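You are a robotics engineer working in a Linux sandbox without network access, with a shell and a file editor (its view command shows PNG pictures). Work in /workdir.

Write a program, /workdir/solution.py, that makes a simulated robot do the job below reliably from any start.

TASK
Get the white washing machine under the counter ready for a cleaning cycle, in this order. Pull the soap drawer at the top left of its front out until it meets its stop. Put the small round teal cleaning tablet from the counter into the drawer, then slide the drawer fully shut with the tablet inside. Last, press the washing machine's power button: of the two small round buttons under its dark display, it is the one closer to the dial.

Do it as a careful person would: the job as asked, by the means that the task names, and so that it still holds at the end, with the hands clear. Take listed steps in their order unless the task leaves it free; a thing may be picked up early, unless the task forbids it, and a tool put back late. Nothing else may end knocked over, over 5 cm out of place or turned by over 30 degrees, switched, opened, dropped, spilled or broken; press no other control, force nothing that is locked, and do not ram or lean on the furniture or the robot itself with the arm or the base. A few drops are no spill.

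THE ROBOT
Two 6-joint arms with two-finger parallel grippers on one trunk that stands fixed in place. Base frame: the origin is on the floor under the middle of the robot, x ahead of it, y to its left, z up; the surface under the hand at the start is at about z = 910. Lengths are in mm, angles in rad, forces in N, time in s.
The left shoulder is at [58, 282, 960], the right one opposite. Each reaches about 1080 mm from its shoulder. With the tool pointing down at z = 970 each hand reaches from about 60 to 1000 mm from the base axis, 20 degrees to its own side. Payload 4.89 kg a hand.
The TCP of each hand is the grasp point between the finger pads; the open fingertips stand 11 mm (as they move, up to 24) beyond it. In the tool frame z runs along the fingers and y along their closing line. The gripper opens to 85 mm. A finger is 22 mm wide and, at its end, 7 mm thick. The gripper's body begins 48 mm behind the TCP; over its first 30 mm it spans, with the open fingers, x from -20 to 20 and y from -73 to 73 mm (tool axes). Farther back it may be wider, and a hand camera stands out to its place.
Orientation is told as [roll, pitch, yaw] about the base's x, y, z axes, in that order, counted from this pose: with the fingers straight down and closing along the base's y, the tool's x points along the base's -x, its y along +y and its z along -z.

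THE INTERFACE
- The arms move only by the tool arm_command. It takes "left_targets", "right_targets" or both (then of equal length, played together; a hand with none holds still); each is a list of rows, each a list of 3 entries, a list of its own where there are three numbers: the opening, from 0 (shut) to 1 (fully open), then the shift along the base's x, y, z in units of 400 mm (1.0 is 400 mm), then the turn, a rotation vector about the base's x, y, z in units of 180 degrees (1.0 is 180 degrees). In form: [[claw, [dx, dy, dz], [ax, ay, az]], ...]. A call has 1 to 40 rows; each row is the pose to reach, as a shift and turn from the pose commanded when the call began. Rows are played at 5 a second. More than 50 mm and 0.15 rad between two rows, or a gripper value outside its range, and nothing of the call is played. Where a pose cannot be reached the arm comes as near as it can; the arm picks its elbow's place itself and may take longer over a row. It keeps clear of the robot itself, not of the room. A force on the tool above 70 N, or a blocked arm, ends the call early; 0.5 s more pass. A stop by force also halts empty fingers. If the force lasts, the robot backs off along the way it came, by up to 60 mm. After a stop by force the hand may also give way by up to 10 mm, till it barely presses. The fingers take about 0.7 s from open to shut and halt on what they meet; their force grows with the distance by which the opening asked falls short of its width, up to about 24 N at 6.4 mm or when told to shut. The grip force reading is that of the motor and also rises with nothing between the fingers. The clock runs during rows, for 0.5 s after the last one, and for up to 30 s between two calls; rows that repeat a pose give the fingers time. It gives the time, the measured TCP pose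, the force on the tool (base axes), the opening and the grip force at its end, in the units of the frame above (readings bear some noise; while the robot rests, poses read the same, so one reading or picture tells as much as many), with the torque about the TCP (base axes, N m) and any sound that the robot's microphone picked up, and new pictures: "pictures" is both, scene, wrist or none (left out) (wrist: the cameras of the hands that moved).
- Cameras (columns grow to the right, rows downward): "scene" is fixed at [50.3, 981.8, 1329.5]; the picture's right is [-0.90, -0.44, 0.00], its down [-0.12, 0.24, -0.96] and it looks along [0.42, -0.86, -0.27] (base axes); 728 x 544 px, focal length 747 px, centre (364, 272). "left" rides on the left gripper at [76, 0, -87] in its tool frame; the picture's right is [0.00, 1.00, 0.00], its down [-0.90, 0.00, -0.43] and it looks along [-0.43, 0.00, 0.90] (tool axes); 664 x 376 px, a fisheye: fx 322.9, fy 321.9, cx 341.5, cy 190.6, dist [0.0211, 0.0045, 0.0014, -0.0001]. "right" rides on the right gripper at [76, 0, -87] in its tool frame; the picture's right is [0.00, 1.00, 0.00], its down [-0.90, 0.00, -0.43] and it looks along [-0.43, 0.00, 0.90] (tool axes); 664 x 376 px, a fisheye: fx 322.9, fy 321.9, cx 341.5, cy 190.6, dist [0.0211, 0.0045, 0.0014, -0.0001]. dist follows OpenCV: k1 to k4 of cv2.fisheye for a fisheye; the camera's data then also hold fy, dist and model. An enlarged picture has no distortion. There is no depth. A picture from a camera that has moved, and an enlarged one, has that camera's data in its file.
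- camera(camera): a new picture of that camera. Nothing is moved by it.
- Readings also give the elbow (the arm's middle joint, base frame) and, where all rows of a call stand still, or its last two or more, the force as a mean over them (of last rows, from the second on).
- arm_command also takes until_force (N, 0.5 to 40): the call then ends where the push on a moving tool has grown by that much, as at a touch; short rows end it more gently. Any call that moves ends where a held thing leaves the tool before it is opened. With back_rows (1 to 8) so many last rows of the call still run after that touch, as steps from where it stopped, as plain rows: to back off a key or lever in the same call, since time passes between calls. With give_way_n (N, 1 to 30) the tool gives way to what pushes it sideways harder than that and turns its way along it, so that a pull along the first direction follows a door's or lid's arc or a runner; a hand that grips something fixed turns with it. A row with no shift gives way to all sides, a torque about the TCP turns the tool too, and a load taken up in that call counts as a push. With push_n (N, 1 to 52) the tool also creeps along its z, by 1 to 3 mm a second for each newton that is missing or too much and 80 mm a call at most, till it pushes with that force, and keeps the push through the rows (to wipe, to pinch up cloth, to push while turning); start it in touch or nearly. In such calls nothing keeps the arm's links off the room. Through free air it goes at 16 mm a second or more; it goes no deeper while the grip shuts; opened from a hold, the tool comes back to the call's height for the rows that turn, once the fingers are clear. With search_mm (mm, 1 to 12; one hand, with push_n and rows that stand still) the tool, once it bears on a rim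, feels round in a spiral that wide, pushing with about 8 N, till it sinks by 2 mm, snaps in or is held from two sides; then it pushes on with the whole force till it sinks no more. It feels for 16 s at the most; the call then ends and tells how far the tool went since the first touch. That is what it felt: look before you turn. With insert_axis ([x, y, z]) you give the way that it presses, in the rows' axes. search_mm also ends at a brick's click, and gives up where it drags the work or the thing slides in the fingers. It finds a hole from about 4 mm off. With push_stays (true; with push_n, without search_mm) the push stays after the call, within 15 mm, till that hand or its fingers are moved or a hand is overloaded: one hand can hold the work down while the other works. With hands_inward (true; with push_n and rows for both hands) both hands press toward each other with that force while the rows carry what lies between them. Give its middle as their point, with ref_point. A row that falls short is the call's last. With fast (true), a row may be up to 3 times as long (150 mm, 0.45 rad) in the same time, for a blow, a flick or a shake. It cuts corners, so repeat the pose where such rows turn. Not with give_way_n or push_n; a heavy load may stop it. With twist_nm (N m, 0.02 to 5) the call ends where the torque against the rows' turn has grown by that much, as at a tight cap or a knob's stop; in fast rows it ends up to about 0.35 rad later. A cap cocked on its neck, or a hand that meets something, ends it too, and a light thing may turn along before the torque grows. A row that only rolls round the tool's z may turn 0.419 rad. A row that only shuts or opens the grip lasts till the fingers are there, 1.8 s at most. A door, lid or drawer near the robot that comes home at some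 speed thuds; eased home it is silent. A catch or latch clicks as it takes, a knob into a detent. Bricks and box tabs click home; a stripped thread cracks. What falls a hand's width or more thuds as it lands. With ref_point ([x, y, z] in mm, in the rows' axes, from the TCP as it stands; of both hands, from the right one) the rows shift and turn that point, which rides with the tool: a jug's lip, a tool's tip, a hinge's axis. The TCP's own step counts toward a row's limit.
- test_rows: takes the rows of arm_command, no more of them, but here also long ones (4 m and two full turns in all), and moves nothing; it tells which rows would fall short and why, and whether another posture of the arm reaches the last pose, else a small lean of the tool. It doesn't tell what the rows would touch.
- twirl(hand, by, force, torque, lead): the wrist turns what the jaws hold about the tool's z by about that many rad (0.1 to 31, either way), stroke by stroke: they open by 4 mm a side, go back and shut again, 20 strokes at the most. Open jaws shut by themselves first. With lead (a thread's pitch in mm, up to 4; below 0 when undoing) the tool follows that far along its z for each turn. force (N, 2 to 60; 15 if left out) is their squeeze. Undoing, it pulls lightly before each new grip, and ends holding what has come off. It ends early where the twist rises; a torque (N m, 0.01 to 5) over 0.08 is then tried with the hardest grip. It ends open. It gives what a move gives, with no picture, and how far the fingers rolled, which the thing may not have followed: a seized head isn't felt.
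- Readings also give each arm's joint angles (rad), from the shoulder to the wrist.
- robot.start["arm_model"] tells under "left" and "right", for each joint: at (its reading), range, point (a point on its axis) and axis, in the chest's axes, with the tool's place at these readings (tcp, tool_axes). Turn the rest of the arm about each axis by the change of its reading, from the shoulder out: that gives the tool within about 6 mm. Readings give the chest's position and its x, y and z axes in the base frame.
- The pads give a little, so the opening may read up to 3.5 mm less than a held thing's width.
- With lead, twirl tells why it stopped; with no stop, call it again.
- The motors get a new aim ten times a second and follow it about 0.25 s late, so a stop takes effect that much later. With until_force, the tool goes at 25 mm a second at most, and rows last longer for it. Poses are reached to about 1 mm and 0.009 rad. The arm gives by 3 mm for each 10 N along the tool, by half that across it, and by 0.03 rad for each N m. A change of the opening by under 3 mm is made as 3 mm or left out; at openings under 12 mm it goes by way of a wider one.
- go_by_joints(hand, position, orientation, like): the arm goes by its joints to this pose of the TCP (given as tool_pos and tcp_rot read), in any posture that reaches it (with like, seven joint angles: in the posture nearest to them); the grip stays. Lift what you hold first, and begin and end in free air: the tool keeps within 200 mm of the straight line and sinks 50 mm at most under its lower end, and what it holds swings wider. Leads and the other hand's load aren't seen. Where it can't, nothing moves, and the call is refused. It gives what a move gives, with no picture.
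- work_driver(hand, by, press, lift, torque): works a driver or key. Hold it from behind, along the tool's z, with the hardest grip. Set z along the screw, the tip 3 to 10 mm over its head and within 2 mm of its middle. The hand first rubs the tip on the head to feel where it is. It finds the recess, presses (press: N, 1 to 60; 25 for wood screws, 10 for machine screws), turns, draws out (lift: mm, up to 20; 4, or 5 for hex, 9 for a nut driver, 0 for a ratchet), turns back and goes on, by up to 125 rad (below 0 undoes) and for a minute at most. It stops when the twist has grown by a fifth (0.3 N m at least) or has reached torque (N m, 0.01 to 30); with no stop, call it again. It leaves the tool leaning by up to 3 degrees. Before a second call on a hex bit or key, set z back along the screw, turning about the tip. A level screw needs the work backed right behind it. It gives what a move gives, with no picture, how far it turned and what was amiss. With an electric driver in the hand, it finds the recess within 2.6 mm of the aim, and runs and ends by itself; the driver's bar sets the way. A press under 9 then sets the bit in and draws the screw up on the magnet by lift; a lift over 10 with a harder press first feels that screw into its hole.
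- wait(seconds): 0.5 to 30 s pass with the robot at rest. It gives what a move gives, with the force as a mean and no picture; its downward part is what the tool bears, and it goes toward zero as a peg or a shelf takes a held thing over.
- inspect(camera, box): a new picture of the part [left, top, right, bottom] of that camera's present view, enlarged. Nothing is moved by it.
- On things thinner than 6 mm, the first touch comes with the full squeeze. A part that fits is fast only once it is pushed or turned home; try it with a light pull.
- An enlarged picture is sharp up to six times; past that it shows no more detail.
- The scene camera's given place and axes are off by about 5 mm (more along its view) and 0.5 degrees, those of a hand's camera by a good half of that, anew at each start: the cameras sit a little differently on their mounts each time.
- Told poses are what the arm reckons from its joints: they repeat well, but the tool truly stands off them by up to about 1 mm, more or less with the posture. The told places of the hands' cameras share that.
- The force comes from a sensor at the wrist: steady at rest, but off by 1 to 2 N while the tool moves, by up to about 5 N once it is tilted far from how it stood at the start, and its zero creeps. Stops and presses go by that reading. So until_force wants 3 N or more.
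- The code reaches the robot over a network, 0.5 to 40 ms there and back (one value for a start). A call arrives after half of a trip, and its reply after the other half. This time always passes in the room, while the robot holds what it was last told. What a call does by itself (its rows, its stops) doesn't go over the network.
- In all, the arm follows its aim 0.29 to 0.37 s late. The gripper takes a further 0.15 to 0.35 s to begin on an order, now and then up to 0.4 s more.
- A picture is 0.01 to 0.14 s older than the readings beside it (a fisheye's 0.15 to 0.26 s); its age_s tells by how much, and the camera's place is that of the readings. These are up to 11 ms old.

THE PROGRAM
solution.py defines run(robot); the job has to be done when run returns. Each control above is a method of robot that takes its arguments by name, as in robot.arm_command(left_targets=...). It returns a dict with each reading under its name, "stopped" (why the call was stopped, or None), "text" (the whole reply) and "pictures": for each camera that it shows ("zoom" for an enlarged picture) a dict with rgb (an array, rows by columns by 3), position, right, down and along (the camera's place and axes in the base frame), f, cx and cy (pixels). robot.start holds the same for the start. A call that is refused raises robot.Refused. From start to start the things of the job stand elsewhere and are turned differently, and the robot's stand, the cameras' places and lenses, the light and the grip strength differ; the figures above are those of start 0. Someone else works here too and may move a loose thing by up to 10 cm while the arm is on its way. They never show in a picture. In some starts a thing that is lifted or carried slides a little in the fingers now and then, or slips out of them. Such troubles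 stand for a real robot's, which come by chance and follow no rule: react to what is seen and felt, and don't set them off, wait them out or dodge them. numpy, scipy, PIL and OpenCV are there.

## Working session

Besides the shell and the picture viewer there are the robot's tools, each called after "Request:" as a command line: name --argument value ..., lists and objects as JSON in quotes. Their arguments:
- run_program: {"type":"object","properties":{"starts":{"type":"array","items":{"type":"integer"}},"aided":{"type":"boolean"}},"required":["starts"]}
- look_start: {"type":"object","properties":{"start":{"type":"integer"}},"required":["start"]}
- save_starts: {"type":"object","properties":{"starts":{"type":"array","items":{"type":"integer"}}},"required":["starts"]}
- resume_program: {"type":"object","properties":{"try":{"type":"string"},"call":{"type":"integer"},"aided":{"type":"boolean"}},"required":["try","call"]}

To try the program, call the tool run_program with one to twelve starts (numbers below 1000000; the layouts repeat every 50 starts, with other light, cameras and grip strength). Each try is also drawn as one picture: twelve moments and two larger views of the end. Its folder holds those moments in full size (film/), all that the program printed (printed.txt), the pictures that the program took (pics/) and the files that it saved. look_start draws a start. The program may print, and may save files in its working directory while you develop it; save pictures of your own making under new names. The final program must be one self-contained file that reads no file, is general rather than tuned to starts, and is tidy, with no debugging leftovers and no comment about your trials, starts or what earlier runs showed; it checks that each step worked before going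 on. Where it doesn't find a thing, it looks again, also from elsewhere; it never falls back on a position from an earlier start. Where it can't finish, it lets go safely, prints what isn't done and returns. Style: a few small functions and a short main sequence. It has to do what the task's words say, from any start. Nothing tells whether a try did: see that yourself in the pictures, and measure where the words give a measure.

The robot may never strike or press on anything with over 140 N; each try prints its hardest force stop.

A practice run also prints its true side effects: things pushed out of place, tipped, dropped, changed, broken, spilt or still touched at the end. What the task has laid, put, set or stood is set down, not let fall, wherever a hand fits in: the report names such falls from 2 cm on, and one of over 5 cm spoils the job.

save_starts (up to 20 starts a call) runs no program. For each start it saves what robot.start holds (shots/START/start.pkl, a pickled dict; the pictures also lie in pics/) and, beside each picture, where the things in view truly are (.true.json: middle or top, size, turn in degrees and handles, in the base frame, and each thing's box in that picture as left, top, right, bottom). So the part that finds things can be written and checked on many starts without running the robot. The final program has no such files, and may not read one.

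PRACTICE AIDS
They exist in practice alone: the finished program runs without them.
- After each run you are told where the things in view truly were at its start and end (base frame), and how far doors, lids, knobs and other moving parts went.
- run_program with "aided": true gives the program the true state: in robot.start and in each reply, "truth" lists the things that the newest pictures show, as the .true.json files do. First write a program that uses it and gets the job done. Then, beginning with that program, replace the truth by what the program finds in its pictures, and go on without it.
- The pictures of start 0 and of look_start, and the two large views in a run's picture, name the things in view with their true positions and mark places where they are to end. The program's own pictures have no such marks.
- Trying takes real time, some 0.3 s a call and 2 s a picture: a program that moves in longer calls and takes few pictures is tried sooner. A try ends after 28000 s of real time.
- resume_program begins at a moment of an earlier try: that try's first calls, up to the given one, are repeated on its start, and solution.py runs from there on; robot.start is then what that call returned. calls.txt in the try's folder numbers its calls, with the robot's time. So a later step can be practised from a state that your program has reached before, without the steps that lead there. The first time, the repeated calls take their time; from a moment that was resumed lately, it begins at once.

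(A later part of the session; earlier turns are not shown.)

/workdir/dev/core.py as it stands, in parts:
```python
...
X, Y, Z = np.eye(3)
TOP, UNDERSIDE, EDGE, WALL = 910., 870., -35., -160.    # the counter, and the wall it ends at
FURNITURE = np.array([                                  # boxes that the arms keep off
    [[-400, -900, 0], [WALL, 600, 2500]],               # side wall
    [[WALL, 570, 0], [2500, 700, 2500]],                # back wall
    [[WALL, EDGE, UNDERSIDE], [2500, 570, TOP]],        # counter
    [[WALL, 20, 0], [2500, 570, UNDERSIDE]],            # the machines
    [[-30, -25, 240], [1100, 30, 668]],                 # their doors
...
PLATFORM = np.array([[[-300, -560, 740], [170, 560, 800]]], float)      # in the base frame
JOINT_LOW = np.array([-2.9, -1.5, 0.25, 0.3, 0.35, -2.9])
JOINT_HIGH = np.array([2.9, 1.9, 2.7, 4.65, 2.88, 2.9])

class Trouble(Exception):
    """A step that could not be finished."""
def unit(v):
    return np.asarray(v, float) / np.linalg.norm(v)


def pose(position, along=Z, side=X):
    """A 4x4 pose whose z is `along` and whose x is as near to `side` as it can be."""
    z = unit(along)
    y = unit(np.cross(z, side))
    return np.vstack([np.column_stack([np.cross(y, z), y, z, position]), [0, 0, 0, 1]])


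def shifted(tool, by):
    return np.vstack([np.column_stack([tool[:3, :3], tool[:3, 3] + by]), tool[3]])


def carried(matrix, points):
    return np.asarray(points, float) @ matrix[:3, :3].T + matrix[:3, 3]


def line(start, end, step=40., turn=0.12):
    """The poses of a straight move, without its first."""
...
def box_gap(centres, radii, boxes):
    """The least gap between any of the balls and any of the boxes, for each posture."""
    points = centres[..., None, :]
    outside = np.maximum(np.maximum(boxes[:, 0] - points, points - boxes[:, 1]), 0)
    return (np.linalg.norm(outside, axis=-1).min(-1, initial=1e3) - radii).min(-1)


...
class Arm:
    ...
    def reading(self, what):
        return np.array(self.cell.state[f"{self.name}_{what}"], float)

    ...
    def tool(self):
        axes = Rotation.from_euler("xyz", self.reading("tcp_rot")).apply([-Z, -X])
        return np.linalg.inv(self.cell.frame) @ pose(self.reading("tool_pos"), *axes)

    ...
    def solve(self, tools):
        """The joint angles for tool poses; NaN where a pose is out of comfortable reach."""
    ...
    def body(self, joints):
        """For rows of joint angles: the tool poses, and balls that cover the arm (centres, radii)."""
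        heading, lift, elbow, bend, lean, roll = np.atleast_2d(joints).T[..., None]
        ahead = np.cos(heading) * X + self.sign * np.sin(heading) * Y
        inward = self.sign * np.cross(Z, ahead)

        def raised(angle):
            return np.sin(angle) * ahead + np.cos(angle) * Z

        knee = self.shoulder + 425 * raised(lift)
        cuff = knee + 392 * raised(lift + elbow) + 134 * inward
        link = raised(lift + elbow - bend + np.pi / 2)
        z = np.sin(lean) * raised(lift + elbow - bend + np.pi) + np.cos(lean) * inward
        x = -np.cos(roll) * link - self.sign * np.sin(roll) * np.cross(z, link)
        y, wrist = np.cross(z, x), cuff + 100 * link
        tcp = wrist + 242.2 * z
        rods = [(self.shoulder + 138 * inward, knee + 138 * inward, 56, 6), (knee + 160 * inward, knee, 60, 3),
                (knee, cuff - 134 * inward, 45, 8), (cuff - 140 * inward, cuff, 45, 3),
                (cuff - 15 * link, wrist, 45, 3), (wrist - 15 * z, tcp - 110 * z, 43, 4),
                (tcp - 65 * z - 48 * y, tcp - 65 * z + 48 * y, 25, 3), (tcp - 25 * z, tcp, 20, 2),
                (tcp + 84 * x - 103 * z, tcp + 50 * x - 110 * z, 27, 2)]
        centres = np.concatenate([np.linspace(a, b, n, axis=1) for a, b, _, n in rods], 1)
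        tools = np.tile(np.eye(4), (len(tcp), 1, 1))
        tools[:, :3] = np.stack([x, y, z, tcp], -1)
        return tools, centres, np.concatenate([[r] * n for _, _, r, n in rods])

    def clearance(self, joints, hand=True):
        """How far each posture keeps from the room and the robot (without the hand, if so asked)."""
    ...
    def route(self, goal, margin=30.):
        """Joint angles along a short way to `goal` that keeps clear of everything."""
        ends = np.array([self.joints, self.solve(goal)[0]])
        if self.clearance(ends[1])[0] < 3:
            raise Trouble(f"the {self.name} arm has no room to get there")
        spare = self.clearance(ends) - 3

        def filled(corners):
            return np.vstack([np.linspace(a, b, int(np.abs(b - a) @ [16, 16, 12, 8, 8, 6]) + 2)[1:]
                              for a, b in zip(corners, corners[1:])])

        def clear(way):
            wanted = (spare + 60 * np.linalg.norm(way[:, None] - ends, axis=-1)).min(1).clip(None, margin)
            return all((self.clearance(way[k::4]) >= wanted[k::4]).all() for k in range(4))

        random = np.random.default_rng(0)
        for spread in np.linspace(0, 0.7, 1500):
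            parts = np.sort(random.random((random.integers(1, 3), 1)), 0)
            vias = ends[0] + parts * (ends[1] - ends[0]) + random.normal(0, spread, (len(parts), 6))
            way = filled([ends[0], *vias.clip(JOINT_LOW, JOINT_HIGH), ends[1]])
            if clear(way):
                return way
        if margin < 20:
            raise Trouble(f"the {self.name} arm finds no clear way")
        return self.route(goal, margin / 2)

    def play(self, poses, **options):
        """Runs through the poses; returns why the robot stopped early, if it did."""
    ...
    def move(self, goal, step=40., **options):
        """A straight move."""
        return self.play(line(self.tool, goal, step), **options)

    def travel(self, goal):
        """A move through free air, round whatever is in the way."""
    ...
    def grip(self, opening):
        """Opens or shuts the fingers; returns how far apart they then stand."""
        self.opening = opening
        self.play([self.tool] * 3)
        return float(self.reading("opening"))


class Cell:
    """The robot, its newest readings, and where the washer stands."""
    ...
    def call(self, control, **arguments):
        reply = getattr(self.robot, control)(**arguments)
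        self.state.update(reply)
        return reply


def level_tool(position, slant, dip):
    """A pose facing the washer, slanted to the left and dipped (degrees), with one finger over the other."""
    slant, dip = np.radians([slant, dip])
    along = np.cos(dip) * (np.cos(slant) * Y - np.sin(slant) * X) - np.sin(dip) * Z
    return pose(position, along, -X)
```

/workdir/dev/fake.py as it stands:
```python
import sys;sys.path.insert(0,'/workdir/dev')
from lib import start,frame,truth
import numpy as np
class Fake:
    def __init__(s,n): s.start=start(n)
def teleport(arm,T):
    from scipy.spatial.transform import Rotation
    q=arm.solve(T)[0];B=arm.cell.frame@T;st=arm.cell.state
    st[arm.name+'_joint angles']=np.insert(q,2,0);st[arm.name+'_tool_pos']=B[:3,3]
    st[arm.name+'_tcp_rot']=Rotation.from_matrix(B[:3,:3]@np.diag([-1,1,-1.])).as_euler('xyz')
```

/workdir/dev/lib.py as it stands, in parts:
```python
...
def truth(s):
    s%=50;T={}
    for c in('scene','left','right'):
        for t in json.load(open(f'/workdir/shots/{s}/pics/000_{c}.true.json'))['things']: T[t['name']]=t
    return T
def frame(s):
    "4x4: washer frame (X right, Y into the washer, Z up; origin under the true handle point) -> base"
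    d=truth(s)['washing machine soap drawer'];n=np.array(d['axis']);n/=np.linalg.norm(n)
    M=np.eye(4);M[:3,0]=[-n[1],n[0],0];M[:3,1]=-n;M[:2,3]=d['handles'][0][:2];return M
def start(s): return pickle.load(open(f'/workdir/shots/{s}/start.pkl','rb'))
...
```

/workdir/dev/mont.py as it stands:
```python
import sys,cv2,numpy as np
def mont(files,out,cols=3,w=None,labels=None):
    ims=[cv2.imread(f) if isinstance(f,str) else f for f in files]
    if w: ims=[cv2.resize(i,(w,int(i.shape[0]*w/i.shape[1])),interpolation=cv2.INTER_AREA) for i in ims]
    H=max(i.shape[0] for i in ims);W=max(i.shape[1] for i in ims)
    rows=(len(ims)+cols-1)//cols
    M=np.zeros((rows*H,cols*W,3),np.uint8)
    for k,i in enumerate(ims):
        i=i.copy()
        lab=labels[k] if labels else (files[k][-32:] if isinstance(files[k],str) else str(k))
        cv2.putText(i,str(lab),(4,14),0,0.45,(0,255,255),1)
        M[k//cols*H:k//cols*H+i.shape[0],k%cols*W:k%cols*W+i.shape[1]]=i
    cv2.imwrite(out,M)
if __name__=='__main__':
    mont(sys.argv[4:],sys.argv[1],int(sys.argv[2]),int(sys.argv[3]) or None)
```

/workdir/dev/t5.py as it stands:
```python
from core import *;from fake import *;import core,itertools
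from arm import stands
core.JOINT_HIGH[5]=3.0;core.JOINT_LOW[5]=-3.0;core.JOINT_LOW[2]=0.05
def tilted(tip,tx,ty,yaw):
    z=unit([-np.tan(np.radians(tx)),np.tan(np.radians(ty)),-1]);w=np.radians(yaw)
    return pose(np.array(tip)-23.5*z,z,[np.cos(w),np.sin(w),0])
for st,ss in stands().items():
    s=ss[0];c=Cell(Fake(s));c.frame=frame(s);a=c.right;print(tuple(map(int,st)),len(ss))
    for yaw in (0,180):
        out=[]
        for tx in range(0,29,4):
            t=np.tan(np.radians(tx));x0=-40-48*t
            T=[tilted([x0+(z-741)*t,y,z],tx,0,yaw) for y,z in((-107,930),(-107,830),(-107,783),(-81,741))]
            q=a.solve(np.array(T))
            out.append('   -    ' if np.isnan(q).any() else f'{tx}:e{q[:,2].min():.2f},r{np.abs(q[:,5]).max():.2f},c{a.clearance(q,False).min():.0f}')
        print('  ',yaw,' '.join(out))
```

```bash
cd /workdir/dev && cat > t6.py <<'E'
exec(open('t5.py').read().split('for st,ss')[0])
hs=np.array([0,8,30,45,60,75,83,91,95,105,120,160]);hy=np.array([18,24,24.5,40,48.6,56.3,64.3,64.3,51,41,37.5,37.5]);hx=np.array([11,11,14,19.5,19.5,19.5,20,22,25,32,37.5,37.5])
P=[]
for h in np.arange(0,120,4.):
    a,b=np.interp(h,hs,hx),np.interp(h,hs,hy)
    P+=[[sx*(a if abs(sy)<.7 else min(a,14)),sy*b,23.5-h] for sx in(-1,1) for sy in np.linspace(-1,1,7)]
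P+=[[38*np.cos(t),38*np.sin(t),z] for z in np.arange(-95,-230,-8) for t in np.arange(16)*np.pi/8]
P+=[[76+a*.9+b*.43,y,-87+a*.43-b*.9] for a in(-14,14) for y in(-14,14) for b in(0,28)]
P+=[[x,y,z] for x in (-60,-38) for y in(-22,0,22) for z in(-85,-110,-135)]
O=np.array(P)
B=np.array([[[-90,-160,720],[-81.5,30,815]],[[1.5,-160,720],[97,30,815]],[[-105,-177,720],[110,-153,826]],[[-160,-32,870],[2500,570,910]],[[-400,-900,0],[-160,600,2500]]],float)
def gaps(T):
    pts=np.einsum('nij,kj->nki',T[:,:3,:3],O)+T[:,None,:3,3];p=pts[...,None,:];d=np.maximum(B[:,0]-p,p-B[:,1])
    return (np.linalg.norm(np.maximum(d,0),axis=-1)+np.minimum(d.max(-1),0)).min(1)
if __name__=='__main__':
  for tx in (8,16,20,24,28):
    print('lean',tx);t=np.tan(np.radians(tx))
    for z in (830,800,790,780,775,770,765,760,750,741):
        zz=z+11*np.sin(np.radians(tx))
        G=[(x,y) for x in range(-70,0,2) for y in range(-120,-60,2)]
        T=np.array([tilted([x,y,zz],tx,0,180) for x,y in G]);g=gaps(T)
        gx=g[:,[0,1,4]].min(1);gy=g[:,[2,3]].min(1);i=np.argmax(np.minimum(gx,25)+np.minimum(gy,25))
        print('  ',z,G[i],g[i].round(0))
  for s in (30,20,21,17):
    c=Cell(Fake(s));c.frame=frame(s);a=c.right
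    for tx in (16,20,22,24,26):
        t=np.tan(np.radians(tx));x0=-40-48*t
        T=np.array([tilted([x0+(z-741)*t,y,z+3],tx,0,180) for y,z in((-107,930),(-107,830),(-107,783),(-81,741))]);q=a.solve(T)
        _,C,R=a.body(q[-1]);room=carried(np.linalg.inv(c.frame),C[0]);g=[box_gap(room[None,k:k+1],R[k:k+1],FURNITURE)[0] for k in range(len(R)-7)]
        print(s,tx,q[:,2].round(2),np.argmin(g),np.round(g[17:]))
E
python3 t6.py
```

```text
lean 8
   830 (-52, -114) [26. 45. 19. 18. 26.]
   800 (-44, -112) [27. 30. 14. 16. 34.]
   790 (-44, -106) [27. 26. 11. 10. 34.]
   780 (-46, -104) [25. 24.  7.  8. 32.]
   775 (-46, -102) [24. 22.  6.  7. 32.]
   770 (-46, -98) [23. 22.  7.  7. 32.]
   765 (-46, -90) [23. 21. 12. 10. 32.]
   760 (-48, -88) [21. 22. 11. 12. 30.]
   750 (-48, -80) [21. 21. 11. 10. 30.]
   741 (-48, -80) [21. 19.  9. 10. 30.]
lean 16
   830 (-56, -114) [26. 49. 19. 18. 43.]
   800 (-44, -110) [27. 27. 14. 14. 55.]
   790 (-48, -106) [23. 24. 10. 10. 51.]
   780 (-50, -104) [21. 21.  6.  8. 49.]
   775 (-50, -100) [21. 20.  7.  5. 49.]
   770 (-52, -98) [19. 20.  6.  7. 47.]
   765 (-52, -90) [19. 19. 11. 10. 47.]
   760 (-52, -86) [19. 18. 12. 11. 47.]
   750 (-54, -80) [17. 17. 10. 10. 45.]
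   741 (-56, -80) [15. 15.  9. 10. 43.]
lean 20
   830 (-60, -114) [25. 53. 19. 18. 50.]
   800 (-46, -110) [25. 26. 13. 14. 64.]
   790 (-48, -106) [23. 21.  9. 10. 62.]
   780 (-52, -102) [19. 20.  7.  6. 58.]
   775 (-52, -100) [19. 18.  6.  5. 58.]
   770 (-54, -96) [17. 19.  7.  6. 56.]
   765 (-54, -90) [17. 17. 10. 10. 56.]
   760 (-56, -86) [15. 17. 10. 11. 54.]
   750 (-56, -80) [15. 14.  9. 10. 54.]
   741 (-60, -80) [11. 11.  9. 10. 50.]
lean 24
   830 (-64, -114) [25. 56. 19. 18. 57.]
   800 (-46, -110) [25. 24. 12. 14. 75.]
   790 (-50, -106) [21. 20.  8. 10. 71.]
   780 (-54, -102) [17. 19.  6.  6. 67.]
   775 (-54, -100) [17. 17.  5.  6. 67.]
   770 (-56, -96) [15. 17.  6.  7. 65.]
   765 (-56, -88) [15. 15. 11.  9. 65.]
   760 (-58, -84) [13. 14. 10. 10. 63.]
   750 (-60, -80) [11. 12.  9. 10. 61.]
   741 (-66, -80) [ 5.  5.  9. 10. 55.]
lean 28
   830 (-70, -114) [25. 60. 19. 18. 61.]
   800 (-48, -108) [24. 23. 13. 12. 83.]
   790 (-52, -104) [20. 19.  9.  8. 79.]
   780 (-56, -102) [16. 17.  5.  6. 75.]
   775 (-56, -98) [16. 15.  6.  5. 75.]
   770 (-58, -92) [14. 14.  9.  7. 73.]
   765 (-58, -86) [14. 12. 10.  9. 73.]
   760 (-60, -82) [12. 11. 10. 10. 71.]
   750 (-62, -80) [10.  8.  9. 10. 69.]
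   741 (-70, -80) [ 2. -1.  9. 10. 61.]
30 16 [0.36 0.23  nan  nan] 0 [nan nan nan nan nan nan nan nan nan nan]
30 20 [0.64 0.5  0.35  nan] 0 [nan nan nan nan nan nan nan nan nan nan]
30 22 [0.74 0.58 0.44  nan] 0 [nan nan nan nan nan nan nan nan nan nan]
30 24 [0.83 0.66 0.52 0.12] 16 [-5.  3. 53. 57. 45. 44. 58. 22.  3.  3.]
30 26 [0.91 0.72 0.58 0.25] 16 [-12.  -2.  50.  54.  42.  41.  55.  19.   3.   3.]
20 16 [0.51 0.42 0.31  nan] 0 [nan nan nan nan nan nan nan nan nan nan]
20 20 [0.74 0.61 0.5  0.22] 26 [ 7. 11. 55. 58. 50. 50. 65. 26.  3.  3.]
20 22 [0.83 0.69 0.57 0.32] 16 [ 1.  6. 51. 54. 46. 48. 62. 24.  3.  3.]
20 24 [0.91 0.75 0.63 0.39] 16 [-6. -0. 48. 52. 43. 44. 58. 22.  3.  3.]
20 26 [0.99 0.81 0.68 0.45] 16 [-13.  -7.  45.  49.  39.  41.  55.  19.   3.   3.]
21 16 [0.61 0.54 0.45 0.23] 26 [19. 20. 58. 60. 55. 56. 71. 30.  4.  3.]
21 20 [0.81 0.7  0.6  0.41] 26 [ 7.  9. 51. 53. 48. 50. 65. 26.  3.  3.]
21 22 [0.9  0.77 0.66 0.47] 16 [ 0.  3. 47. 49. 44. 48. 62. 24.  3.  3.]
21 24 [0.97 0.83 0.71 0.53] 16 [-6. -4. 44. 46. 41. 44. 58. 22.  3.  3.]
21 26 [1.05 0.88 0.76 0.57] 16 [-13. -10.  41.  44.  37.  41.  55.  19.   3.   3.]
17 16 [0.77 0.72 0.66 0.51] 26 [20. 27. 67. 71. 59. 56. 71. 30.  4.  3.]
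17 20 [0.93 0.85 0.77 0.61] 26 [ 8. 16. 61. 65. 53. 50. 65. 26.  3.  3.]
17 22 [1.01 0.9  0.82 0.66] 16 [ 2. 11. 58. 62. 50. 48. 62. 24.  3.  3.]
17 24 [1.07 0.95 0.86 0.7 ] 16 [-5.  5. 55. 59. 46. 44. 58. 22.  3.  3.]
17 26 [1.14 1.   0.9  0.73] 16 [-11.   0.  52.  57.  43.  41.  55.  19.   3.   3.]
```

```bash
cd /workdir/dev && python3 - <<'E'
s=open('core.py').read()
s=s.replace("910., 870., -35., -160.","910., 870., -32., -160.")
s=s.replace("0.35, -2.9])","0.35, -2.98])").replace("2.88, 2.9])","2.88, 2.98])")
s=s.replace("(wrist - 15 * z, tcp - 110 * z, 43, 4)","(wrist - 15 * z, tcp - 110 * z, 40, 4)")
s=s.replace("(knee, cuff - 134 * inward, 45, 8), (cuff - 140 * inward, cuff, 45, 3)","(knee, cuff - 134 * inward, 44, 8), (cuff - 140 * inward, cuff, 42, 3)").replace("(cuff - 15 * link, wrist, 45, 3)","(cuff - 15 * link, wrist, 42, 3)")
s=s.replace("""        if self.clearance(ends[1])[0] < 3:""","""        if self.clearance(ends[1])[0] < 0:""")
open('core.py','w').write(s)
E
cat > steps.py <<'E'


CLUTTER = np.array([[[WALL, 0, TOP], [2500, 570, TOP + 65]]])     # where loose things may stand
OPEN_DRAWER = np.array([[[-105, -200, 720], [112, 30, 828]]], float)
HANDLE = np.array([42., -4., 758.5])        # where the TCP is as a fingertip meets the shut drawer
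TRAVEL, TRAY_FLOOR, TRAY_RIM = 200., 740., 815.
TABLET_WIDTH, TABLET_HEIGHT = 22., 7.
TIP, PAD = 24.3, 11.                        # the fingertips beyond the TCP, and half a pad's width


def leaning(tip, lean, heading, side=1):
    """A pose with the fingertips at `tip` that point down and by `lean` toward `heading` (degrees).

    The fingers close level. The camera is on the upper side, or with side -1 on the lower.
    """
    lean, heading = np.radians([lean, heading])
    toward = np.cos(heading) * X + np.sin(heading) * Y
    along = np.sin(lean) * toward - np.cos(lean) * Z
    return pose(tip - TIP * along, along, side * toward)


def backed(tool, by):
    return shifted(tool, -by * tool[:3, 2])


def hover(arm, spot, distance, leans=range(0, 60, 10), headings=range(0, 360, 15)):
    """Points the hand at a spot from that distance, as upright as it can."""
    for lean in leans:
        poses = np.array([backed(leaning(spot, lean, heading, -1), distance) for heading in headings])
        joints = arm.solve(poses)
        fit = arm.clearance(joints).clip(None, 40) - 10 * np.abs(joints - arm.joints).max(1)
        if (arm.clearance(joints) > 20).any():
            return arm.travel(poses[np.nanargmax(np.where(arm.clearance(joints) > 20, fit, np.nan))])
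    raise Trouble("the hand cannot get there to look")


def open_drawer(cell):
    """Takes the handle between the fingers and pulls until the drawer meets its stop."""
    arm = cell.right
    arm.opening = 45.
    arm.travel(level_tool(HANDLE - 60 * Y, 27, 7))
    arm.move(shifted(arm.tool, 35 * Y))
    if not arm.move(shifted(arm.tool, 45 * Y), step=3, until_force=5):
        raise Trouble("the drawer's front is not where it was seen")
    show(arm, 'touch')
    arm.move(shifted(arm.tool, -4 * Y))
    if not 15 < arm.grip(0) < 35:
        raise Trouble("the fingers did not close on the handle")
    show(arm, 'grip')
    end = shifted(arm.tool, -TRAVEL * Y)
    for force in (15, 28, 40):
        stopped = arm.move(shifted(end, -25 * Y), step=6, until_force=force)
        show(arm, 'pull')
        if arm.tool[1, 3] < end[1, 3] + 4:
            break
    arm.move(shifted(arm.tool, -1.5 * Y))
    show(arm, 'taut')
    arm.grip(45)
    arm.move(shifted(arm.tool, -45 * Y + 20 * X))
    show(arm, 'off')
    cell.obstacles["drawer"] = OPEN_DRAWER


def hand_outline():
    """Points on the half-open gripper and its camera, in the tool's frame."""
    heights = np.arange(0, 120, 8.)
    widths = np.interp(heights, [0, 25, 40, 90, 120], [11, 12, 20, 22, 38])
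    spans = np.interp(heights, [0, 30, 45, 85, 120], [30, 36, 50, 68, 38])
    fingers = [[x * w, y * s, TIP - h] for h, w, s in zip(heights, widths, spans)
               for x in (-1, 1) for y in (-1, -0.5, 0, 0.5, 1)]
    body = [[x, y, z] for x in (-60, -30, 30, 60, 95) for y in (-25, 25) for z in (-80, -115)]
    return np.array(fingers + body)


def choose_grasp(arm, spot, taken):
    """The most upright grasp of the tablet that the arm reaches with room for the fingers, and its approach."""
    best, outline = (-np.inf, None, None), hand_outline()
    for lean in (0, 8, 16, 24, 30, 36, 42, 48):
        slope = np.tan(np.radians(lean))
        ahead = (min(5 / max(slope, 0.01), 2 * PAD) - 5 * slope) / 2
        for heading in range(0, 360, 10):
            for side in (1, -1):
                grasp = leaning(spot * [1, 1, 0] + (TOP + 1) * Z, lean, heading, side)
                across = side * grasp[:3, 0]
                grasp = shifted(grasp, PAD * across - ahead * unit(across * [1, 1, 0]))
                way = line(shifted(backed(grasp, 90 / np.cos(np.radians(lean))), 8 * Z), grasp, 25)
                joints = arm.solve(way)
                if np.isnan(joints).any():
                    continue
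                points = np.vstack([carried(tool, outline) for tool in way])
                room = min(taken.query(points)[0].min(), points[:, 0].min() - WALL,
                           arm.clearance(joints, hand=False).min() + 5, arm.clearance(joints[0])[0] + 15)
                score = min(room, 20) - 0.3 * lean - 0.1 * lean * (side < 0) - 0.5 * abs(joints[0, 5] - 2)
                if room > 4 and score > best[0]:
                    best = score, way[0], grasp
                    info = lean, heading, side, room, joints[-1].round(2)
    if best[1] is None:
        raise Trouble("the fingers have no room at the tablet")
    print('grasp', info)
    return best[1:]


def pick_tablet(cell):
    arm = cell.right
    arm.opening = 85.
    hover(arm, np.array([150., 160., TOP]), 330, (30, 40, 20), range(90, 140, 10))
    spot = see_tablet(cell)
    hover(arm, spot, 170)
    spot = see_tablet(cell)
    above, grasp = choose_grasp(arm, spot, taken_places(cell, spot))
    arm.opening = 44.
    arm.travel(above)
    grasp = shifted(grasp, see_tablet(cell) - spot)
    arm.move(shifted(grasp, 10 * Z), step=15)
    arm.move(shifted(grasp, -6 * Z), step=1.5, until_force=4)
    show(arm, 'down');print(grasp[:3, 3])
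    arm.move(shifted(arm.tool, 2.5 * Z))
    cell.robot.camera(camera='right')
    arm.grip(0)
    show(arm, 'grip')
    arm.move(shifted(arm.tool, 10 * Z), step=10)
    arm.move(above, step=20)
    show(arm, 'lifted')
    cell.robot.camera(camera='right')


def way_into_tray(arm):
    """Poses that thread the gripper between the counter's edge and the drawer's front, down into the tray."""
    heights = np.array([995, 995, 935, 830, 790, 779, 770, 764, 752, TRAY_FLOOR - 4])
    depths = np.array([15, -50, -112, -112, -106, -103, -97, -89, -81, -80])
    for lowest in TRAY_FLOOR + np.array([-4, 4, 10, 16, 25, 35]):
        for lean in range(6, 26, 2):
            slope, corner = np.tan(np.radians(lean)), PAD * np.sin(np.radians(lean))
            levels = np.append(heights[heights > lowest], lowest)
            way = np.array([leaning(np.array([-45 - max(TRAY_RIM - z, 0) * slope / 2,
                                              np.interp(-z, -heights, depths), z + corner]), lean, 180)
                            for z in levels])
            way[0, 1, 3] = depths[0]
            if arm.clearance(arm.solve(way), hand=False).min() > 3:
                print('tray', lowest, lean, arm.solve(way)[[0, -1]].round(2))
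                return way
    raise Trouble("the hand cannot reach into the drawer")


def through(poses, step):
    return [p for a, b in zip(poses, poses[1:]) for p in line(a, b, step)]


def place_tablet(cell):
    arm = cell.right
    clutter = cell.obstacles.pop("clutter")
    drawer = cell.obstacles.pop("drawer")
    way = way_into_tray(arm)
    cell.obstacles.update(clutter=clutter, drawer=drawer)
    arm.travel(way[0])
    show(arm, 'over')
    arm.play(through(way[:4], 25))
    show(arm, 'entry')
    arm.play(through(way[3:], 3), until_force=5)
    show(arm, 'down')
    cell.robot.camera(camera='right');cell.robot.camera(camera='scene')
    arm.move(shifted(arm.tool, 1.5 * Z))
    arm.grip(28)
    show(arm, 'open')
    back = [arm.tool, *[p for p in way[:1:-1] if p[2, 3] > arm.tool[2, 3] + 3]]
    arm.play(through(back, 6), until_force=10)
    show(arm, 'out')
    cell.robot.camera(camera='right');cell.robot.inspect(camera='right', box=[180, 0, 500, 320])
    print(true_tablet(cell))


def shut_drawer(cell):
    arm = cell.right
    arm.opening = 45.
    arm.travel(level_tool(HANDLE - (TRAVEL + 45) * Y, 27, 7))
    arm.move(shifted(arm.tool, 30 * Y))
    for force in (15, 28, 40):
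        arm.move(level_tool(HANDLE + 15 * Y, 27, 7), step=6, until_force=force)
        show(arm, 'push')
        if arm.tool[1, 3] > HANDLE[1] - 1:
            break
    arm.move(shifted(arm.tool, -55 * Y + 20 * X))
    del cell.obstacles["drawer"]
    show(arm, 'off')


def look_at_panel(cell):
    cell.right.travel(pose([300, -215, 900], [-.2, 1, -1], -Z))
    cell.robot.camera(camera='right')
    cell.robot.inspect(camera='right', box=[150, 0, 550, 260])


def press_power(cell):
    arm = cell.right
    arm.opening = 0.
    button = np.array([340., 20., 760.])
    press = level_tool(button, 25, 7)
    press = shifted(backed(press, TIP), -9 * press[:3, 0] * np.sign(press[1, 0]))
    arm.travel(shifted(press, -70 * Y))
    cell.robot.camera(camera='right');cell.robot.inspect(camera='right', box=[180, 0, 500, 320])
    arm.move(shifted(press, -12 * Y))
    arm.move(shifted(press, 8 * Y), step=1, until_force=3)
    show(arm, 'touch')
    arm.move(shifted(arm.tool, 8 * Y), step=1, until_force=15)
    show(arm, 'press')
    arm.move(shifted(press, -70 * Y))
    show(arm, 'off')
    cell.robot.camera(camera='right')
    arm.opening = 85.
    look_at_panel(cell)


def run(robot):
    cell = Cell(robot)
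    cell.frame = true_frame(robot.start['truth'])
    cell.obstacles["clutter"] = CLUTTER
    look_at_panel(cell)
    open_drawer(cell)
    pick_tablet(cell)
    place_tablet(cell)
    shut_drawer(cell)
    press_power(cell)
E
cat > aid.py <<'E'

from scipy.spatial import cKDTree
KNOWN={}
def true_frame(things):
    KNOWN.update({t['name']:t for t in things})
    d=[t for t in things if t['name']=='washing machine soap drawer'][0];n=unit(d['axis'])
    M=np.eye(4);M[:3,0]=[-n[1],n[0],0];M[:3,1]=-n;M[:2,3]=d['handles'][0][:2]+n[:2]*d['now']*-1;return M
def true_of(cell,name):
    return [t for t in cell.state['truth'] if name in t['name']][0]
def true_tablet(cell):
    KNOWN.update({t['name']:t for t in cell.state['truth']})
    return carried(np.linalg.inv(cell.frame),KNOWN['cleaning tablet']['centre']).round(1)
def see_tablet(cell):
    cell.call('camera',camera='right');p=true_tablet(cell);print('tablet',p);return p
def taken_places(cell,spot):
    P=[[0,0,0]]
    for n in('dosing cup','capsule tub'):
        if n not in KNOWN: continue
        t=KNOWN[n];g=np.stack(np.meshgrid(*[np.linspace(-s/2,s/2,int(s/4)) for s in t['size']]),-1).reshape(-1,3)
        if 'cup' in n: g=g[np.hypot(g[:,0],g[:,1])<33]
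        P+=list(carried(np.linalg.inv(cell.frame),Rotation.from_euler('z',t['yaw'],degrees=True).apply(g)+t['centre']))
    return cKDTree(P)
def show(arm,tag=''):
    s=arm.cell.state
    try: now=true_of(arm.cell,'soap drawer')['now']
    except Exception: now=None
    print(tag,'t',s['clock'],'tcp',arm.tool[:3,3].round(1),'F',arm.force.round(1),'open',arm.reading('opening'),arm.reading('grasp_force'),'drawer',now,'stop',(s['stopped'] or '')[:90],[l[:200] for l in s['text'].split('\n') if not l.startswith(('left','right_','right joints','chest','clock','stopped'))])
E
cat core.py aid.py steps.py > ../solution.py
cat > t7.py <<'E'
import sys,time;sys.path.insert(0,'..')
from solution import *;import solution as S
from fake import *
for s in range(50):
    c=Cell(Fake(s));S.KNOWN.clear();S.KNOWN.update(truth(s));c.frame=frame(s);a=c.right;c.obstacles['clutter']=CLUTTER
    if 'cleaning tablet' not in S.KNOWN: continue
    p=carried(np.linalg.inv(c.frame),S.KNOWN['cleaning tablet']['centre']);t=time.time()
    print(s,p.round()[:2],'tub' if 'capsule tub' in S.KNOWN else '---',end=' ')
    try: choose_grasp(a,p,taken_places(c,p))
    except Trouble as e: print(e)
    if s in(0,4,17,20,21,24,30,40): c.obstacles={};way_into_tray(a);print(time.time()-t)
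E
python3 t7.py
```

```text
0 [241. 332.] --- grasp (0, 10, -1, np.float64(28.799999999999955), array([-0.19,  0.93,  0.74,  1.67,  1.57,  1.99]))
tray 736.0 14 [[0.27 0.97 0.51 1.7  1.45 2.64]
 [0.38 1.08 0.97 2.28 1.47 2.74]]
0.8398585319519043
1 [244. 105.] --- grasp (0, 20, -1, np.float64(24.527360692106818), array([-0.01,  0.53,  1.43,  1.96,  1.57,  2.  ]))
2 [146.  45.] --- grasp (0, 30, -1, np.float64(28.799999999999955), array([0.15, 0.66, 1.22, 1.88, 1.57, 1.98]))
3 [ 75. 100.] --- grasp (0, 30, -1, np.float64(28.799999999999955), array([0.15, 0.9 , 0.79, 1.69, 1.57, 1.98]))
4 [262.  49.] --- grasp (0, 20, -1, np.float64(28.799999999999955), array([0.03, 0.58, 1.35, 1.93, 1.57, 2.04]))
tray 750.0 24 [[0.22 1.12 0.28 1.77 1.35 2.62]
 [0.33 1.18 0.81 2.37 1.39 2.72]]
1.5206727981567383
5 [206.  51.] --- grasp (0, 170, 1, np.float64(20.468088873769542), array([0.08, 0.7 , 1.15, 1.85, 1.57, 2.61]))
6 [354. 298.] --- grasp (0, 0, -1, np.float64(22.724539735728698), array([-0.3 ,  0.65,  1.24,  1.88,  1.57,  2.06]))
7 [ 42. 110.] --- grasp (0, 30, -1, np.float64(28.799999999999955), array([0.16, 1.03, 0.55, 1.58, 1.57, 1.99]))
8 [315. 293.] --- grasp (0, 10, -1, np.float64(28.799999999999955), array([-0.25,  0.7 ,  1.15,  1.85,  1.57,  1.93]))
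9 [156.  62.] --- grasp (0, 30, -1, np.float64(28.800000000000182), array([0.12, 0.65, 1.23, 1.88, 1.57, 1.95]))
10 [188. -10.] --- grasp (0, 30, -1, np.float64(30.219880749372138), array([0.18, 0.51, 1.46, 1.97, 1.57, 2.01]))
11 [ 64. 291.] --- grasp (30, 160, 1, np.float64(22.807211728250422), array([-0.07,  1.26,  0.27,  2.  ,  1.33,  2.69]))
12 [316. 312.] --- grasp (0, 10, -1, np.float64(28.799999999999955), array([-0.26,  0.73,  1.09,  1.82,  1.57,  1.92]))
13 [217.   9.] --- grasp (0, 30, -1, np.float64(28.799999999999955), array([0.13, 0.47, 1.52, 1.99, 1.57, 1.96]))
14 [ 36. 172.] --- grasp (24, 190, 1, np.float64(28.163258035235003), array([0.01, 1.21, 0.3 , 1.77, 1.23, 2.24]))
15 [192.  39.] --- grasp (0, 30, -1, np.float64(28.799999999999727), array([0.12, 0.55, 1.39, 1.95, 1.57, 1.95]))
17 [157.  51.] --- grasp (0, 20, -1, np.float64(28.799999999999955), array([0.07, 0.89, 0.81, 1.7 , 1.57, 2.08]))Traceback (most recent call last):
  File "/workdir/dev/t7.py", line 11, in <module>
    if s in(0,4,17,20,21,24,30,40): c.obstacles={};way_into_tray(a);print(time.time()-t)
                                                   ~~~~~~~~~~~~~^^^
  File "/workdir/dev/../solution.py", line 409, in way_into_tray
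    raise Trouble("the hand cannot reach into the drawer")
solution.Trouble: the hand cannot reach into the drawer
```

```bash
cd /workdir/dev && python3 - <<'E'
s=open('steps.py').read()
a=s.index('def way_into_tray');b=s.index('def through')
s=s[:a]+'''def way_into_tray(arm):
    """Poses that thread the gripper between the counter's edge and the drawer's front, down into the tray."""
    heights, xs, ys = np.array([[990, 70, 10], [985, 55, -50], [935, 15, -112], [830, -45, -112],
                                [790, -45, -106], [779, -45, -103], [770, -45, -97], [764, -45, -89],
                                [752, -45, -81]], float).T
    for lowest in TRAY_FLOOR + np.array([-4, 4, 10, 16, 25, 35]):
        for lean in range(6, 26, 2):
            slope, corner = np.tan(np.radians(lean)), PAD * np.sin(np.radians(lean))
            way = np.array([leaning(np.array([np.interp(-z, -heights, xs) - max(TRAY_RIM - z, 0) * slope / 2,
                                              np.interp(-z, -heights, ys), z + corner]), lean, 180)
                            for z in [*heights[heights > lowest], lowest]])
            if arm.clearance(arm.solve(way), hand=False).min() > 3:
                print('tray', lowest, lean, arm.solve(way)[:, 2].round(2), arm.clearance(arm.solve(way), hand=False).round())
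                return way
    raise Trouble("the hand cannot reach into the drawer")


'''+s[b:]
open('steps.py','w').write(s)
E
cat core.py aid.py steps.py > ../solution.py; python3 t7.py | sed 's/np.float64//;s/array//' | cut -c1-150 | awk '/grasp \(0,/ && !/^(0|4|17|20|21|24|30|40) /{next}1'
```

```text
0 [241. 332.] --- grasp (0, 10, -1, (28.799999999999955), ([-0.19,  0.93,  0.74,  1.67,  1.57,  1.99]))
tray 736.0 16 [1.19 1.23 1.22 1.06 1.06 1.06 1.05 1.04 1.02 1.01] [81. 31.  4. 55. 35. 31. 25. 17.  9.  9.]
0.8251876831054688
4 [262.  49.] --- grasp (0, 20, -1, (28.799999999999955), ([0.03, 0.58, 1.35, 1.93, 1.57, 2.04]))
tray 736.0 16 [0.88 0.94 0.93 0.72 0.71 0.7  0.69 0.67 0.64 0.62] [80. 29.  3. 55. 35. 31. 25. 17.  9.  9.]
1.4314024448394775
11 [ 64. 291.] --- grasp (30, 160, 1, (22.807211728250422), ([-0.07,  1.26,  0.27,  2.  ,  1.33,  2.69]))
14 [ 36. 172.] --- grasp (24, 190, 1, (28.163258035235003), ([0.01, 1.21, 0.3 , 1.77, 1.23, 2.24]))
17 [157.  51.] --- grasp (0, 20, -1, (28.799999999999955), ([0.07, 0.89, 0.81, 1.7 , 1.57, 2.08]))
tray 736.0 18 [0.8  0.89 0.9  0.68 0.67 0.65 0.63 0.6  0.57 0.55] [78. 28.  5. 55. 35. 31. 25. 17.  9.  9.]
0.6873469352722168
20 [64. 67.] --- grasp (16, 190, 1, (33.129456678503175), ([0.15, 1.12, 0.44, 1.75, 1.37, 2.35]))
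tray 744.0 22 [0.78 0.84 0.82 0.53 0.5  0.47 0.44 0.4  0.35 0.33] [96. 45. 11. 54. 35. 31. 25. 17.  9.  7.]
0.3905181884765625
21 [195.  82.] --- grasp (0, 30, -1, (28.799999999999955), ([0.15, 0.82, 0.94, 1.76, 1.57, 1.98]))
tray 736.0 18 [0.78 0.82 0.77 0.47 0.46 0.44 0.41 0.39 0.34 0.31] [93. 41.  9. 55. 35. 31. 25. 17.  9.  9.]
0.7228965759277344
22 [-101.   -5.] --- grasp (30, 170, 1, (18.339080887786224), ([0.29, 1.27, 0.27, 2.04, 1.41, 2.86]))
23 [208. 317.] tub grasp (8, 190, 1, (11.951875447592622), ([-0.19,  0.9 ,  0.81,  1.76,  1.44,  1.99]))
24 [315. 293.] --- grasp (0, 10, -1, (28.799999999999955), ([-0.19,  0.79,  0.99,  1.78,  1.57,  1.99]))
tray 736.0 16 [0.98 1.02 1.   0.8  0.79 0.78 0.77 0.76 0.74 0.72] [86. 34.  5. 55. 35. 31. 25. 17.  9.  9.]
0.7408647537231445
27 [128. 146.] --- grasp (8, 200, 1, (30.09441818098105), ([0.02, 0.99, 0.64, 1.69, 1.45, 2.03]))
29 [119. 117.] --- grasp (8, 200, 1, (30.09441818098128), ([0.05, 0.96, 0.7 , 1.72, 1.45, 2.06]))
30 [ 78. 135.] --- grasp (24, 180, 1, (28.163258035235003), ([0.02, 1.23, 0.27, 1.81, 1.29, 2.42]))
tray 765.0 24 [0.69 0.79 0.78 0.48 0.43 0.4  0.35 0.31] [96. 45. 13. 53. 34. 31. 25. 18.]
0.3673715591430664
36 [-33. 184.] --- grasp (24, 190, 1, (28.163258035235003), ([0.06, 1.17, 0.39, 1.83, 1.25, 2.28]))
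38 [ 82. 293.] --- grasp (36, 150, 1, (16.11662011977296), ([-0.03,  1.3 ,  0.27,  2.18,  1.4 ,  2.9 ]))
39 [144. 132.] --- grasp (8, 210, 1, (30.09441818098105), ([0.1 , 0.99, 0.64, 1.68, 1.44, 1.93]))
40 [257. -10.] --- grasp (0, 10, -1, (30.248262368519626), ([-0.95,  0.31,  1.75,  2.07,  1.57,  2.01]))
tray 736.0 20 [1.4  1.49 1.54 1.44 1.43 1.43 1.41 1.4  1.38 1.37] [63. 17.  5. 54. 35. 31. 25. 17.  9.  8.]
0.9703340530395508
42 [ 45. 153.] --- grasp (8, 200, 1, (30.094418180980938), ([0.08, 1.01, 0.61, 1.69, 1.45, 2.09]))
43 [ 14. 313.] --- grasp (24, 150, 1, (28.163258035235003), ([-0.02,  1.24,  0.27,  1.92,  1.46,  2.89]))
45 [-35. 138.] --- grasp (16, 180, 1, (33.1294566785034), ([0.14, 1.14, 0.41, 1.77, 1.4 , 2.51]))
48 [12.  6.] --- grasp (16, 190, 1, (33.129456678503175), ([0.29, 1.14, 0.4 , 1.76, 1.4 , 2.49]))
```

```bash
cd /workdir/dev && python3 - <<'E'
s=open('steps.py').read()
s=s.replace("[[990, 70, 10], [985, 55, -50], [935, 15, -112], [830, -45, -112],","[[990, 70, 10], [980, 50, -45], [920, 10, -72], [865, -25, -90], [825, -45, -111],")
s=s.replace("for lean in range(6, 26, 2):","for lean in range(14, 26, 2):")
s=s.replace("through(way[:4], 25)","through(way[:5], 25)").replace("through(way[3:], 3)","through(way[4:], 3)")
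s=s.replace("- 0.5 * abs(joints[0, 5] - 2)","- 0.5 * abs(joints[0, 5] - 2) + 15 * min(joints[-1, 2], 0.4)")
open('steps.py','w').write(s)
s=open('core.py').read()
s=s.replace("[-2.9, -1.5, 0.25,","[-2.9, -1.5, 0.16,")
open('core.py','w').write(s)
E
cat core.py aid.py steps.py > ../solution.py; python3 t7.py | sed 's/np.float64//;s/array//' | cut -c1-170 | grep -E 'tray|\((30|36|42),'
```

```text
tray 736.0 14 [1.15 1.17 1.13 1.06 1.02 1.02 1.02 1.01 1.   0.98 0.98] [78. 29. 31. 65. 52. 35. 31. 25. 17.  9.  9.]
tray 736.0 14 [0.82 0.86 0.81 0.71 0.66 0.65 0.64 0.63 0.61 0.58 0.57] [76. 26. 29. 65. 52. 35. 31. 25. 17.  9.  9.]
11 [ 64. 291.] --- grasp (30, 150, 1, (22.807211728250195), ([-0.05,  1.23,  0.35,  2.08,  1.42,  2.87]))
tray 736.0 14 [0.69 0.75 0.7  0.6  0.55 0.54 0.53 0.5  0.47 0.44 0.42] [70. 20. 26. 65. 52. 35. 31. 25. 17.  9.  9.]
tray 736.0 20 [0.72 0.76 0.68 0.53 0.45 0.42 0.39 0.36 0.31 0.24 0.18] [92. 43. 46. 63. 51. 35. 31. 25. 17.  9.  5.]
tray 736.0 16 [0.72 0.74 0.64 0.48 0.38 0.36 0.35 0.32 0.28 0.22 0.17] [89. 39. 39. 65. 52. 35. 31. 25. 17.  9.  9.]
22 [-101.   -5.] --- grasp (36, 170, 1, (18.99507760313086), ([0.28, 1.17, 0.53, 2.3 , 1.38, 2.87]))
tray 736.0 14 [0.94 0.96 0.9  0.8  0.74 0.74 0.73 0.72 0.71 0.69 0.68] [82. 33. 33. 65. 52. 35. 31. 25. 17.  9.  9.]
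tray 750.0 24 [0.69 0.75 0.68 0.55 0.48 0.43 0.4  0.35 0.3  0.2  0.19] [96. 49. 51. 61. 50. 34. 31. 25. 17.  9.  7.]
38 [ 82. 293.] --- grasp (36, 150, 1, (16.11662011977296), ([-0.03,  1.3 ,  0.27,  2.18,  1.4 ,  2.9 ]))
tray 736.0 16 [1.34 1.41 1.42 1.39 1.38 1.38 1.37 1.36 1.35 1.33 1.32] [55.  7. 24. 65. 52. 35. 31. 25. 17.  9.  9.]
43 [ 14. 313.] --- grasp (30, 170, 1, (22.807211728250422), ([-0.07,  1.18,  0.43,  2.03,  1.25,  2.53]))
```

Request:
run_program --starts '[0]' --aided true

```text
start 0: the program crashed; ended at 95 s after 40 calls; force stops 0; side effects: none; picture: runs/010_start0/film.png
truly, at the start (base frame, mm): washing machine soap drawer middle [907.0, -121.0, 770.0], slid to 0.0 (shut 0.0, open 200.0); cleaning tablet middle [900.0, -449.0, 913.0], turned -172.0 degrees; washing machine power button middle [611.0, -300.0, 760.0], slid to -0.0 (shut 0.0, open 2.0); flannel middle [622.0, -440.0, 913.0], its own corners [[598.0, -251.0, 913.0], [438.0, -457.0, 913.0], [644.0, -621.0, 913.0], [803.0, -415.0, 913.0]], 100% lying open; dosing cup middle [951.0, -371.0, 940.0], turned -135.0 degrees; washing machine start button middle [536.0, -374.0, 760.0], slid to -0.0 (shut 0.0, open 2.0); baby bib middle [340.0, 239.0, 1356.0], its own corners [[279.0, 278.0, 1318.0], [376.0, 185.0, 1310.0], [410.0, 195.0, 1343.0], [299.0, 303.0, 1333.0]], 25% lying open; radio middle [949.0, -624.0, 1006.0], turned -135.0 degrees; towel warmer door middle [415.0, -798.0, 1109.0], turned to 0.0 degrees (shut 0.0, open 110.0); tumble dryer water tank middle [429.0, -559.0, 768.0], slid to 0.0 (shut 0.0, open 200.0); washing machine program dial middle [715.0, -184.0, 776.0], turned to 0.0 degrees (shut 0.0, open 315.0)
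truly, at the end (base frame, mm): washing machine soap drawer middle [907.0, -121.0, 770.0], slid to -0.0 (shut 0.0, open 200.0); cleaning tablet middle [856.0, -486.0, 913.0], turned -158.0 degrees; washing machine power button middle [611.0, -300.0, 760.0], slid to -0.0 (shut 0.0, open 2.0); washing machine program dial middle [715.0, -184.0, 776.0], turned to 0.0 degrees (shut 0.0, open 315.0); capsule tub middle [979.0, -202.0, 935.0], turned -135.0 degrees; washing machine door middle [715.0, -195.0, 442.0], turned to 0.0 degrees (shut 0.0, open 130.0); washing machine start button middle [536.0, -374.0, 760.0], slid to -0.0 (shut 0.0, open 2.0); baby bib middle [340.0, 239.0, 1356.0], its own corners [[279.0, 278.0, 1318.0], [376.0, 185.0, 1310.0], [410.0, 195.0, 1343.0], [299.0, 303.0, 1333.0]], 25% lying open; dosing cup middle [951.0, -371.0, 940.0], turned -135.0 degrees; flannel middle [622.0, -440.0, 913.0], its own corners [[598.0, -251.0, 913.0], [438.0, -457.0, 913.0], [644.0, -621.0, 913.0], [803.0, -415.0, 913.0]], 100% lying open
truly, parts that move: washing machine soap drawer slides from 0 (shut) to 200 (open) mm: 0 at the start, 0 to 200 on the way, -0 at the end; washing machine power button slides from 0 (shut) to 2 (open) mm: -0 at the start, -0 to -0 on the way, -0 at the end; washing machine start button slides from 0 (shut) to 2 (open) mm: -0 at the start, -0 to -0 on the way, -0 at the end; towel warmer door turns from 0 (shut) to 110 (open) degrees: 0 at the start, 0 to 0 on the way, 0 at the end; tumble dryer water tank slides from 0 (shut) to 200 (open) mm: 0 at the start, 0 to 0 on the way, 0 at the end; washing machine program dial turns from 0 (shut) to 315 (open) degrees: 0 at the start, 0 to 0 on the way, 0 at the end; washing machine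 door turns from 0 (shut) to 130 (open) degrees: 0 at the start, 0 to 0 on the way, 0 at the end; radio volume knob turns from 0 (shut) to 270 (open) degrees: 0 at the start, 0 to 0 on the way, 0 at the end
 5.7 1.9] open 26.0 24.0 drawer 200.0 stop  []
off t 26.8 tcp [  61.7 -254.8  758.3] F [-1.8 -0.4  2. ] open 44.8 0.0 drawer 200.0 stop  []
tablet [241.1 331.6 913. ]
tablet [241.1 331.6 913. ]
grasp (0, 10, -1, np.float64(28.799999999999727), array([-0.19,  0.93,  0.74,  1.67,  1.57,  1.99]))
tablet [241.1 331.6 913. ]
down t 47.1 tcp [240.8 331.3 932.2] F [-1.1  0.6  1.8] open 44.8 0.1 drawer 200.0 stop stopped in row 12 (right hand): the force on the tool changed by as much as was asked; the []
[241.1 331.6 935.3]
grip t 50.0 tcp [240.9 331.1 934.5] F [-0.5  0.6 -0.1] open 0.0 18.8 drawer 200.0 stop  []
lifted t 52.4 tcp [ 240.9  331.7 1008.5] F [-0.7  0.4 -0.5] open 0.0 18.9 drawer 200.0 stop  []
tray 736.0 14 [1.15 1.17 1.13 1.06 1.02 1.02 1.02 1.01 1.   0.98 0.98] [78. 29. 31. 65. 52. 35. 31. 25. 17.  9.  9.]
over t 55.1 tcp [  75.7    9.8 1016.1] F [-0.7  1.  -0.2] open 0.0 18.4 drawer 200.0 stop  []
entry t 58.1 tcp [ -38.6 -110.9  851.7] F [-0.2  0.1 -0.8] open 0.0 18.7 drawer 200.0 stop  []
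down t 65.8 tcp [-48.4 -80.5 767.4] F [-0.8 -0.3  0.9] open 0.0 14.3 drawer 200.0 stop stopped in row 35 (right hand): the force on the tool changed by as much as was asked; the []
open t 68.4 tcp [-48.4 -80.6 768.7] F [-0.9  0.1 -0.2] open 28.0 0.1 drawer 200.0 stop  []
out t 77.5 tcp [ 15.6 -72.  946.4] F [-1.   0.1 -0.6] open 28.0 0.0 drawer 200.0 stop  []
[298.4 326.7 913. ]
push t 93.5 tcp [ 42.1  -3.2 758.7] F [-1.2 -3.6  2.6] open 45.2 0.0 drawer -0.0 stop stopped in row 39 (right hand): the force on the tool changed by as much as was asked; the ['heard: click']
off t 94.5 tcp [ 62.3 -57.3 758.9] F [-0.8  0.2  2.4] open 44.8 0.1 drawer -0.0 stop  []
Traceback (most recent call last):
  File "solution.py", line 488, in run
    press_power(cell)
    ~~~~~~~~~~~^^^^^^
  File "solution.py", line 465, in press_power
    arm.travel(shifted(press, -70 * Y))
    ~~~~~~~~~~^^^^^^^^^^^^^^^^^^^^^^^^^
  File "solution.py", line 205, in travel
    marks = np.linalg.inv(self.cell.frame) @ self.body(self.route(goal))[0]
                                                       ~~~~~~~~~~^^^^^^
  File "solution.py", line 164, in route
    raise Trouble(f"the {self.name} arm has no room to get there")
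<run_path>.Trouble: the right arm has no room to get there
```

```bash
cd /workdir && head -12 runs/010_start0/printed.txt | cut -c1-220; ls runs/010_start0/pics/*.png | xargs -n1 basename | tr '\n' ' '; cd runs/010_start0/pics; python3 ../../../dev/mont.py /workdir/dev/m1.png 2 664 $(ls *_right.png | sed -n 3,8p)
```

```text
touch t 10.9 tcp [ 41.4  -3.9 758.2] F [-1.1 -1.5  1.5] open 45.2 0.0 drawer -0.0 stop stopped in row 12 (right hand): the force on the tool changed by as much as was asked; the []
grip t 13.7 tcp [ 41.6  -7.3 757.9] F [-0.7 -1.7  2.4] open 26.4 24.0 drawer -0.0 stop  []
pull t 22.9 tcp [  41.6 -207.9  757.5] F [-0.6  1.7  2.1] open 26.0 24.2 drawer 200.0 stop stopped in row 37 (right hand): the force on the tool changed by as much as was asked; the []
taut t 23.7 tcp [  41.5 -208.   757.5] F [0.5 5.7 1.9] open 26.0 24.0 drawer 200.0 stop  []
off t 26.8 tcp [  61.7 -254.8  758.3] F [-1.8 -0.4  2. ] open 44.8 0.0 drawer 200.0 stop  []
tablet [241.1 331.6 913. ]
tablet [241.1 331.6 913. ]
grasp (0, 10, -1, np.float64(28.799999999999727), array([-0.19,  0.93,  0.74,  1.67,  1.57,  1.99]))
tablet [241.1 331.6 913. ]
down t 47.1 tcp [240.8 331.3 932.2] F [-1.1  0.6  1.8] open 44.8 0.1 drawer 200.0 stop stopped in row 12 (right hand): the force on the tool changed by as much as was asked; the []
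[241.1 331.6 935.3]
grip t 50.0 tcp [240.9 331.1 934.5] F [-0.5  0.6 -0.1] open 0.0 18.8 drawer 200.0 stop  []
000_left.png 000_right.png 000_scene.png 002_right.png 003_zoom.png 018_right.png 020_right.png 023_right.png 028_right.png 032_right.png 038_right.png 039_scene.png 044_right.png 045_zoom.png 
```

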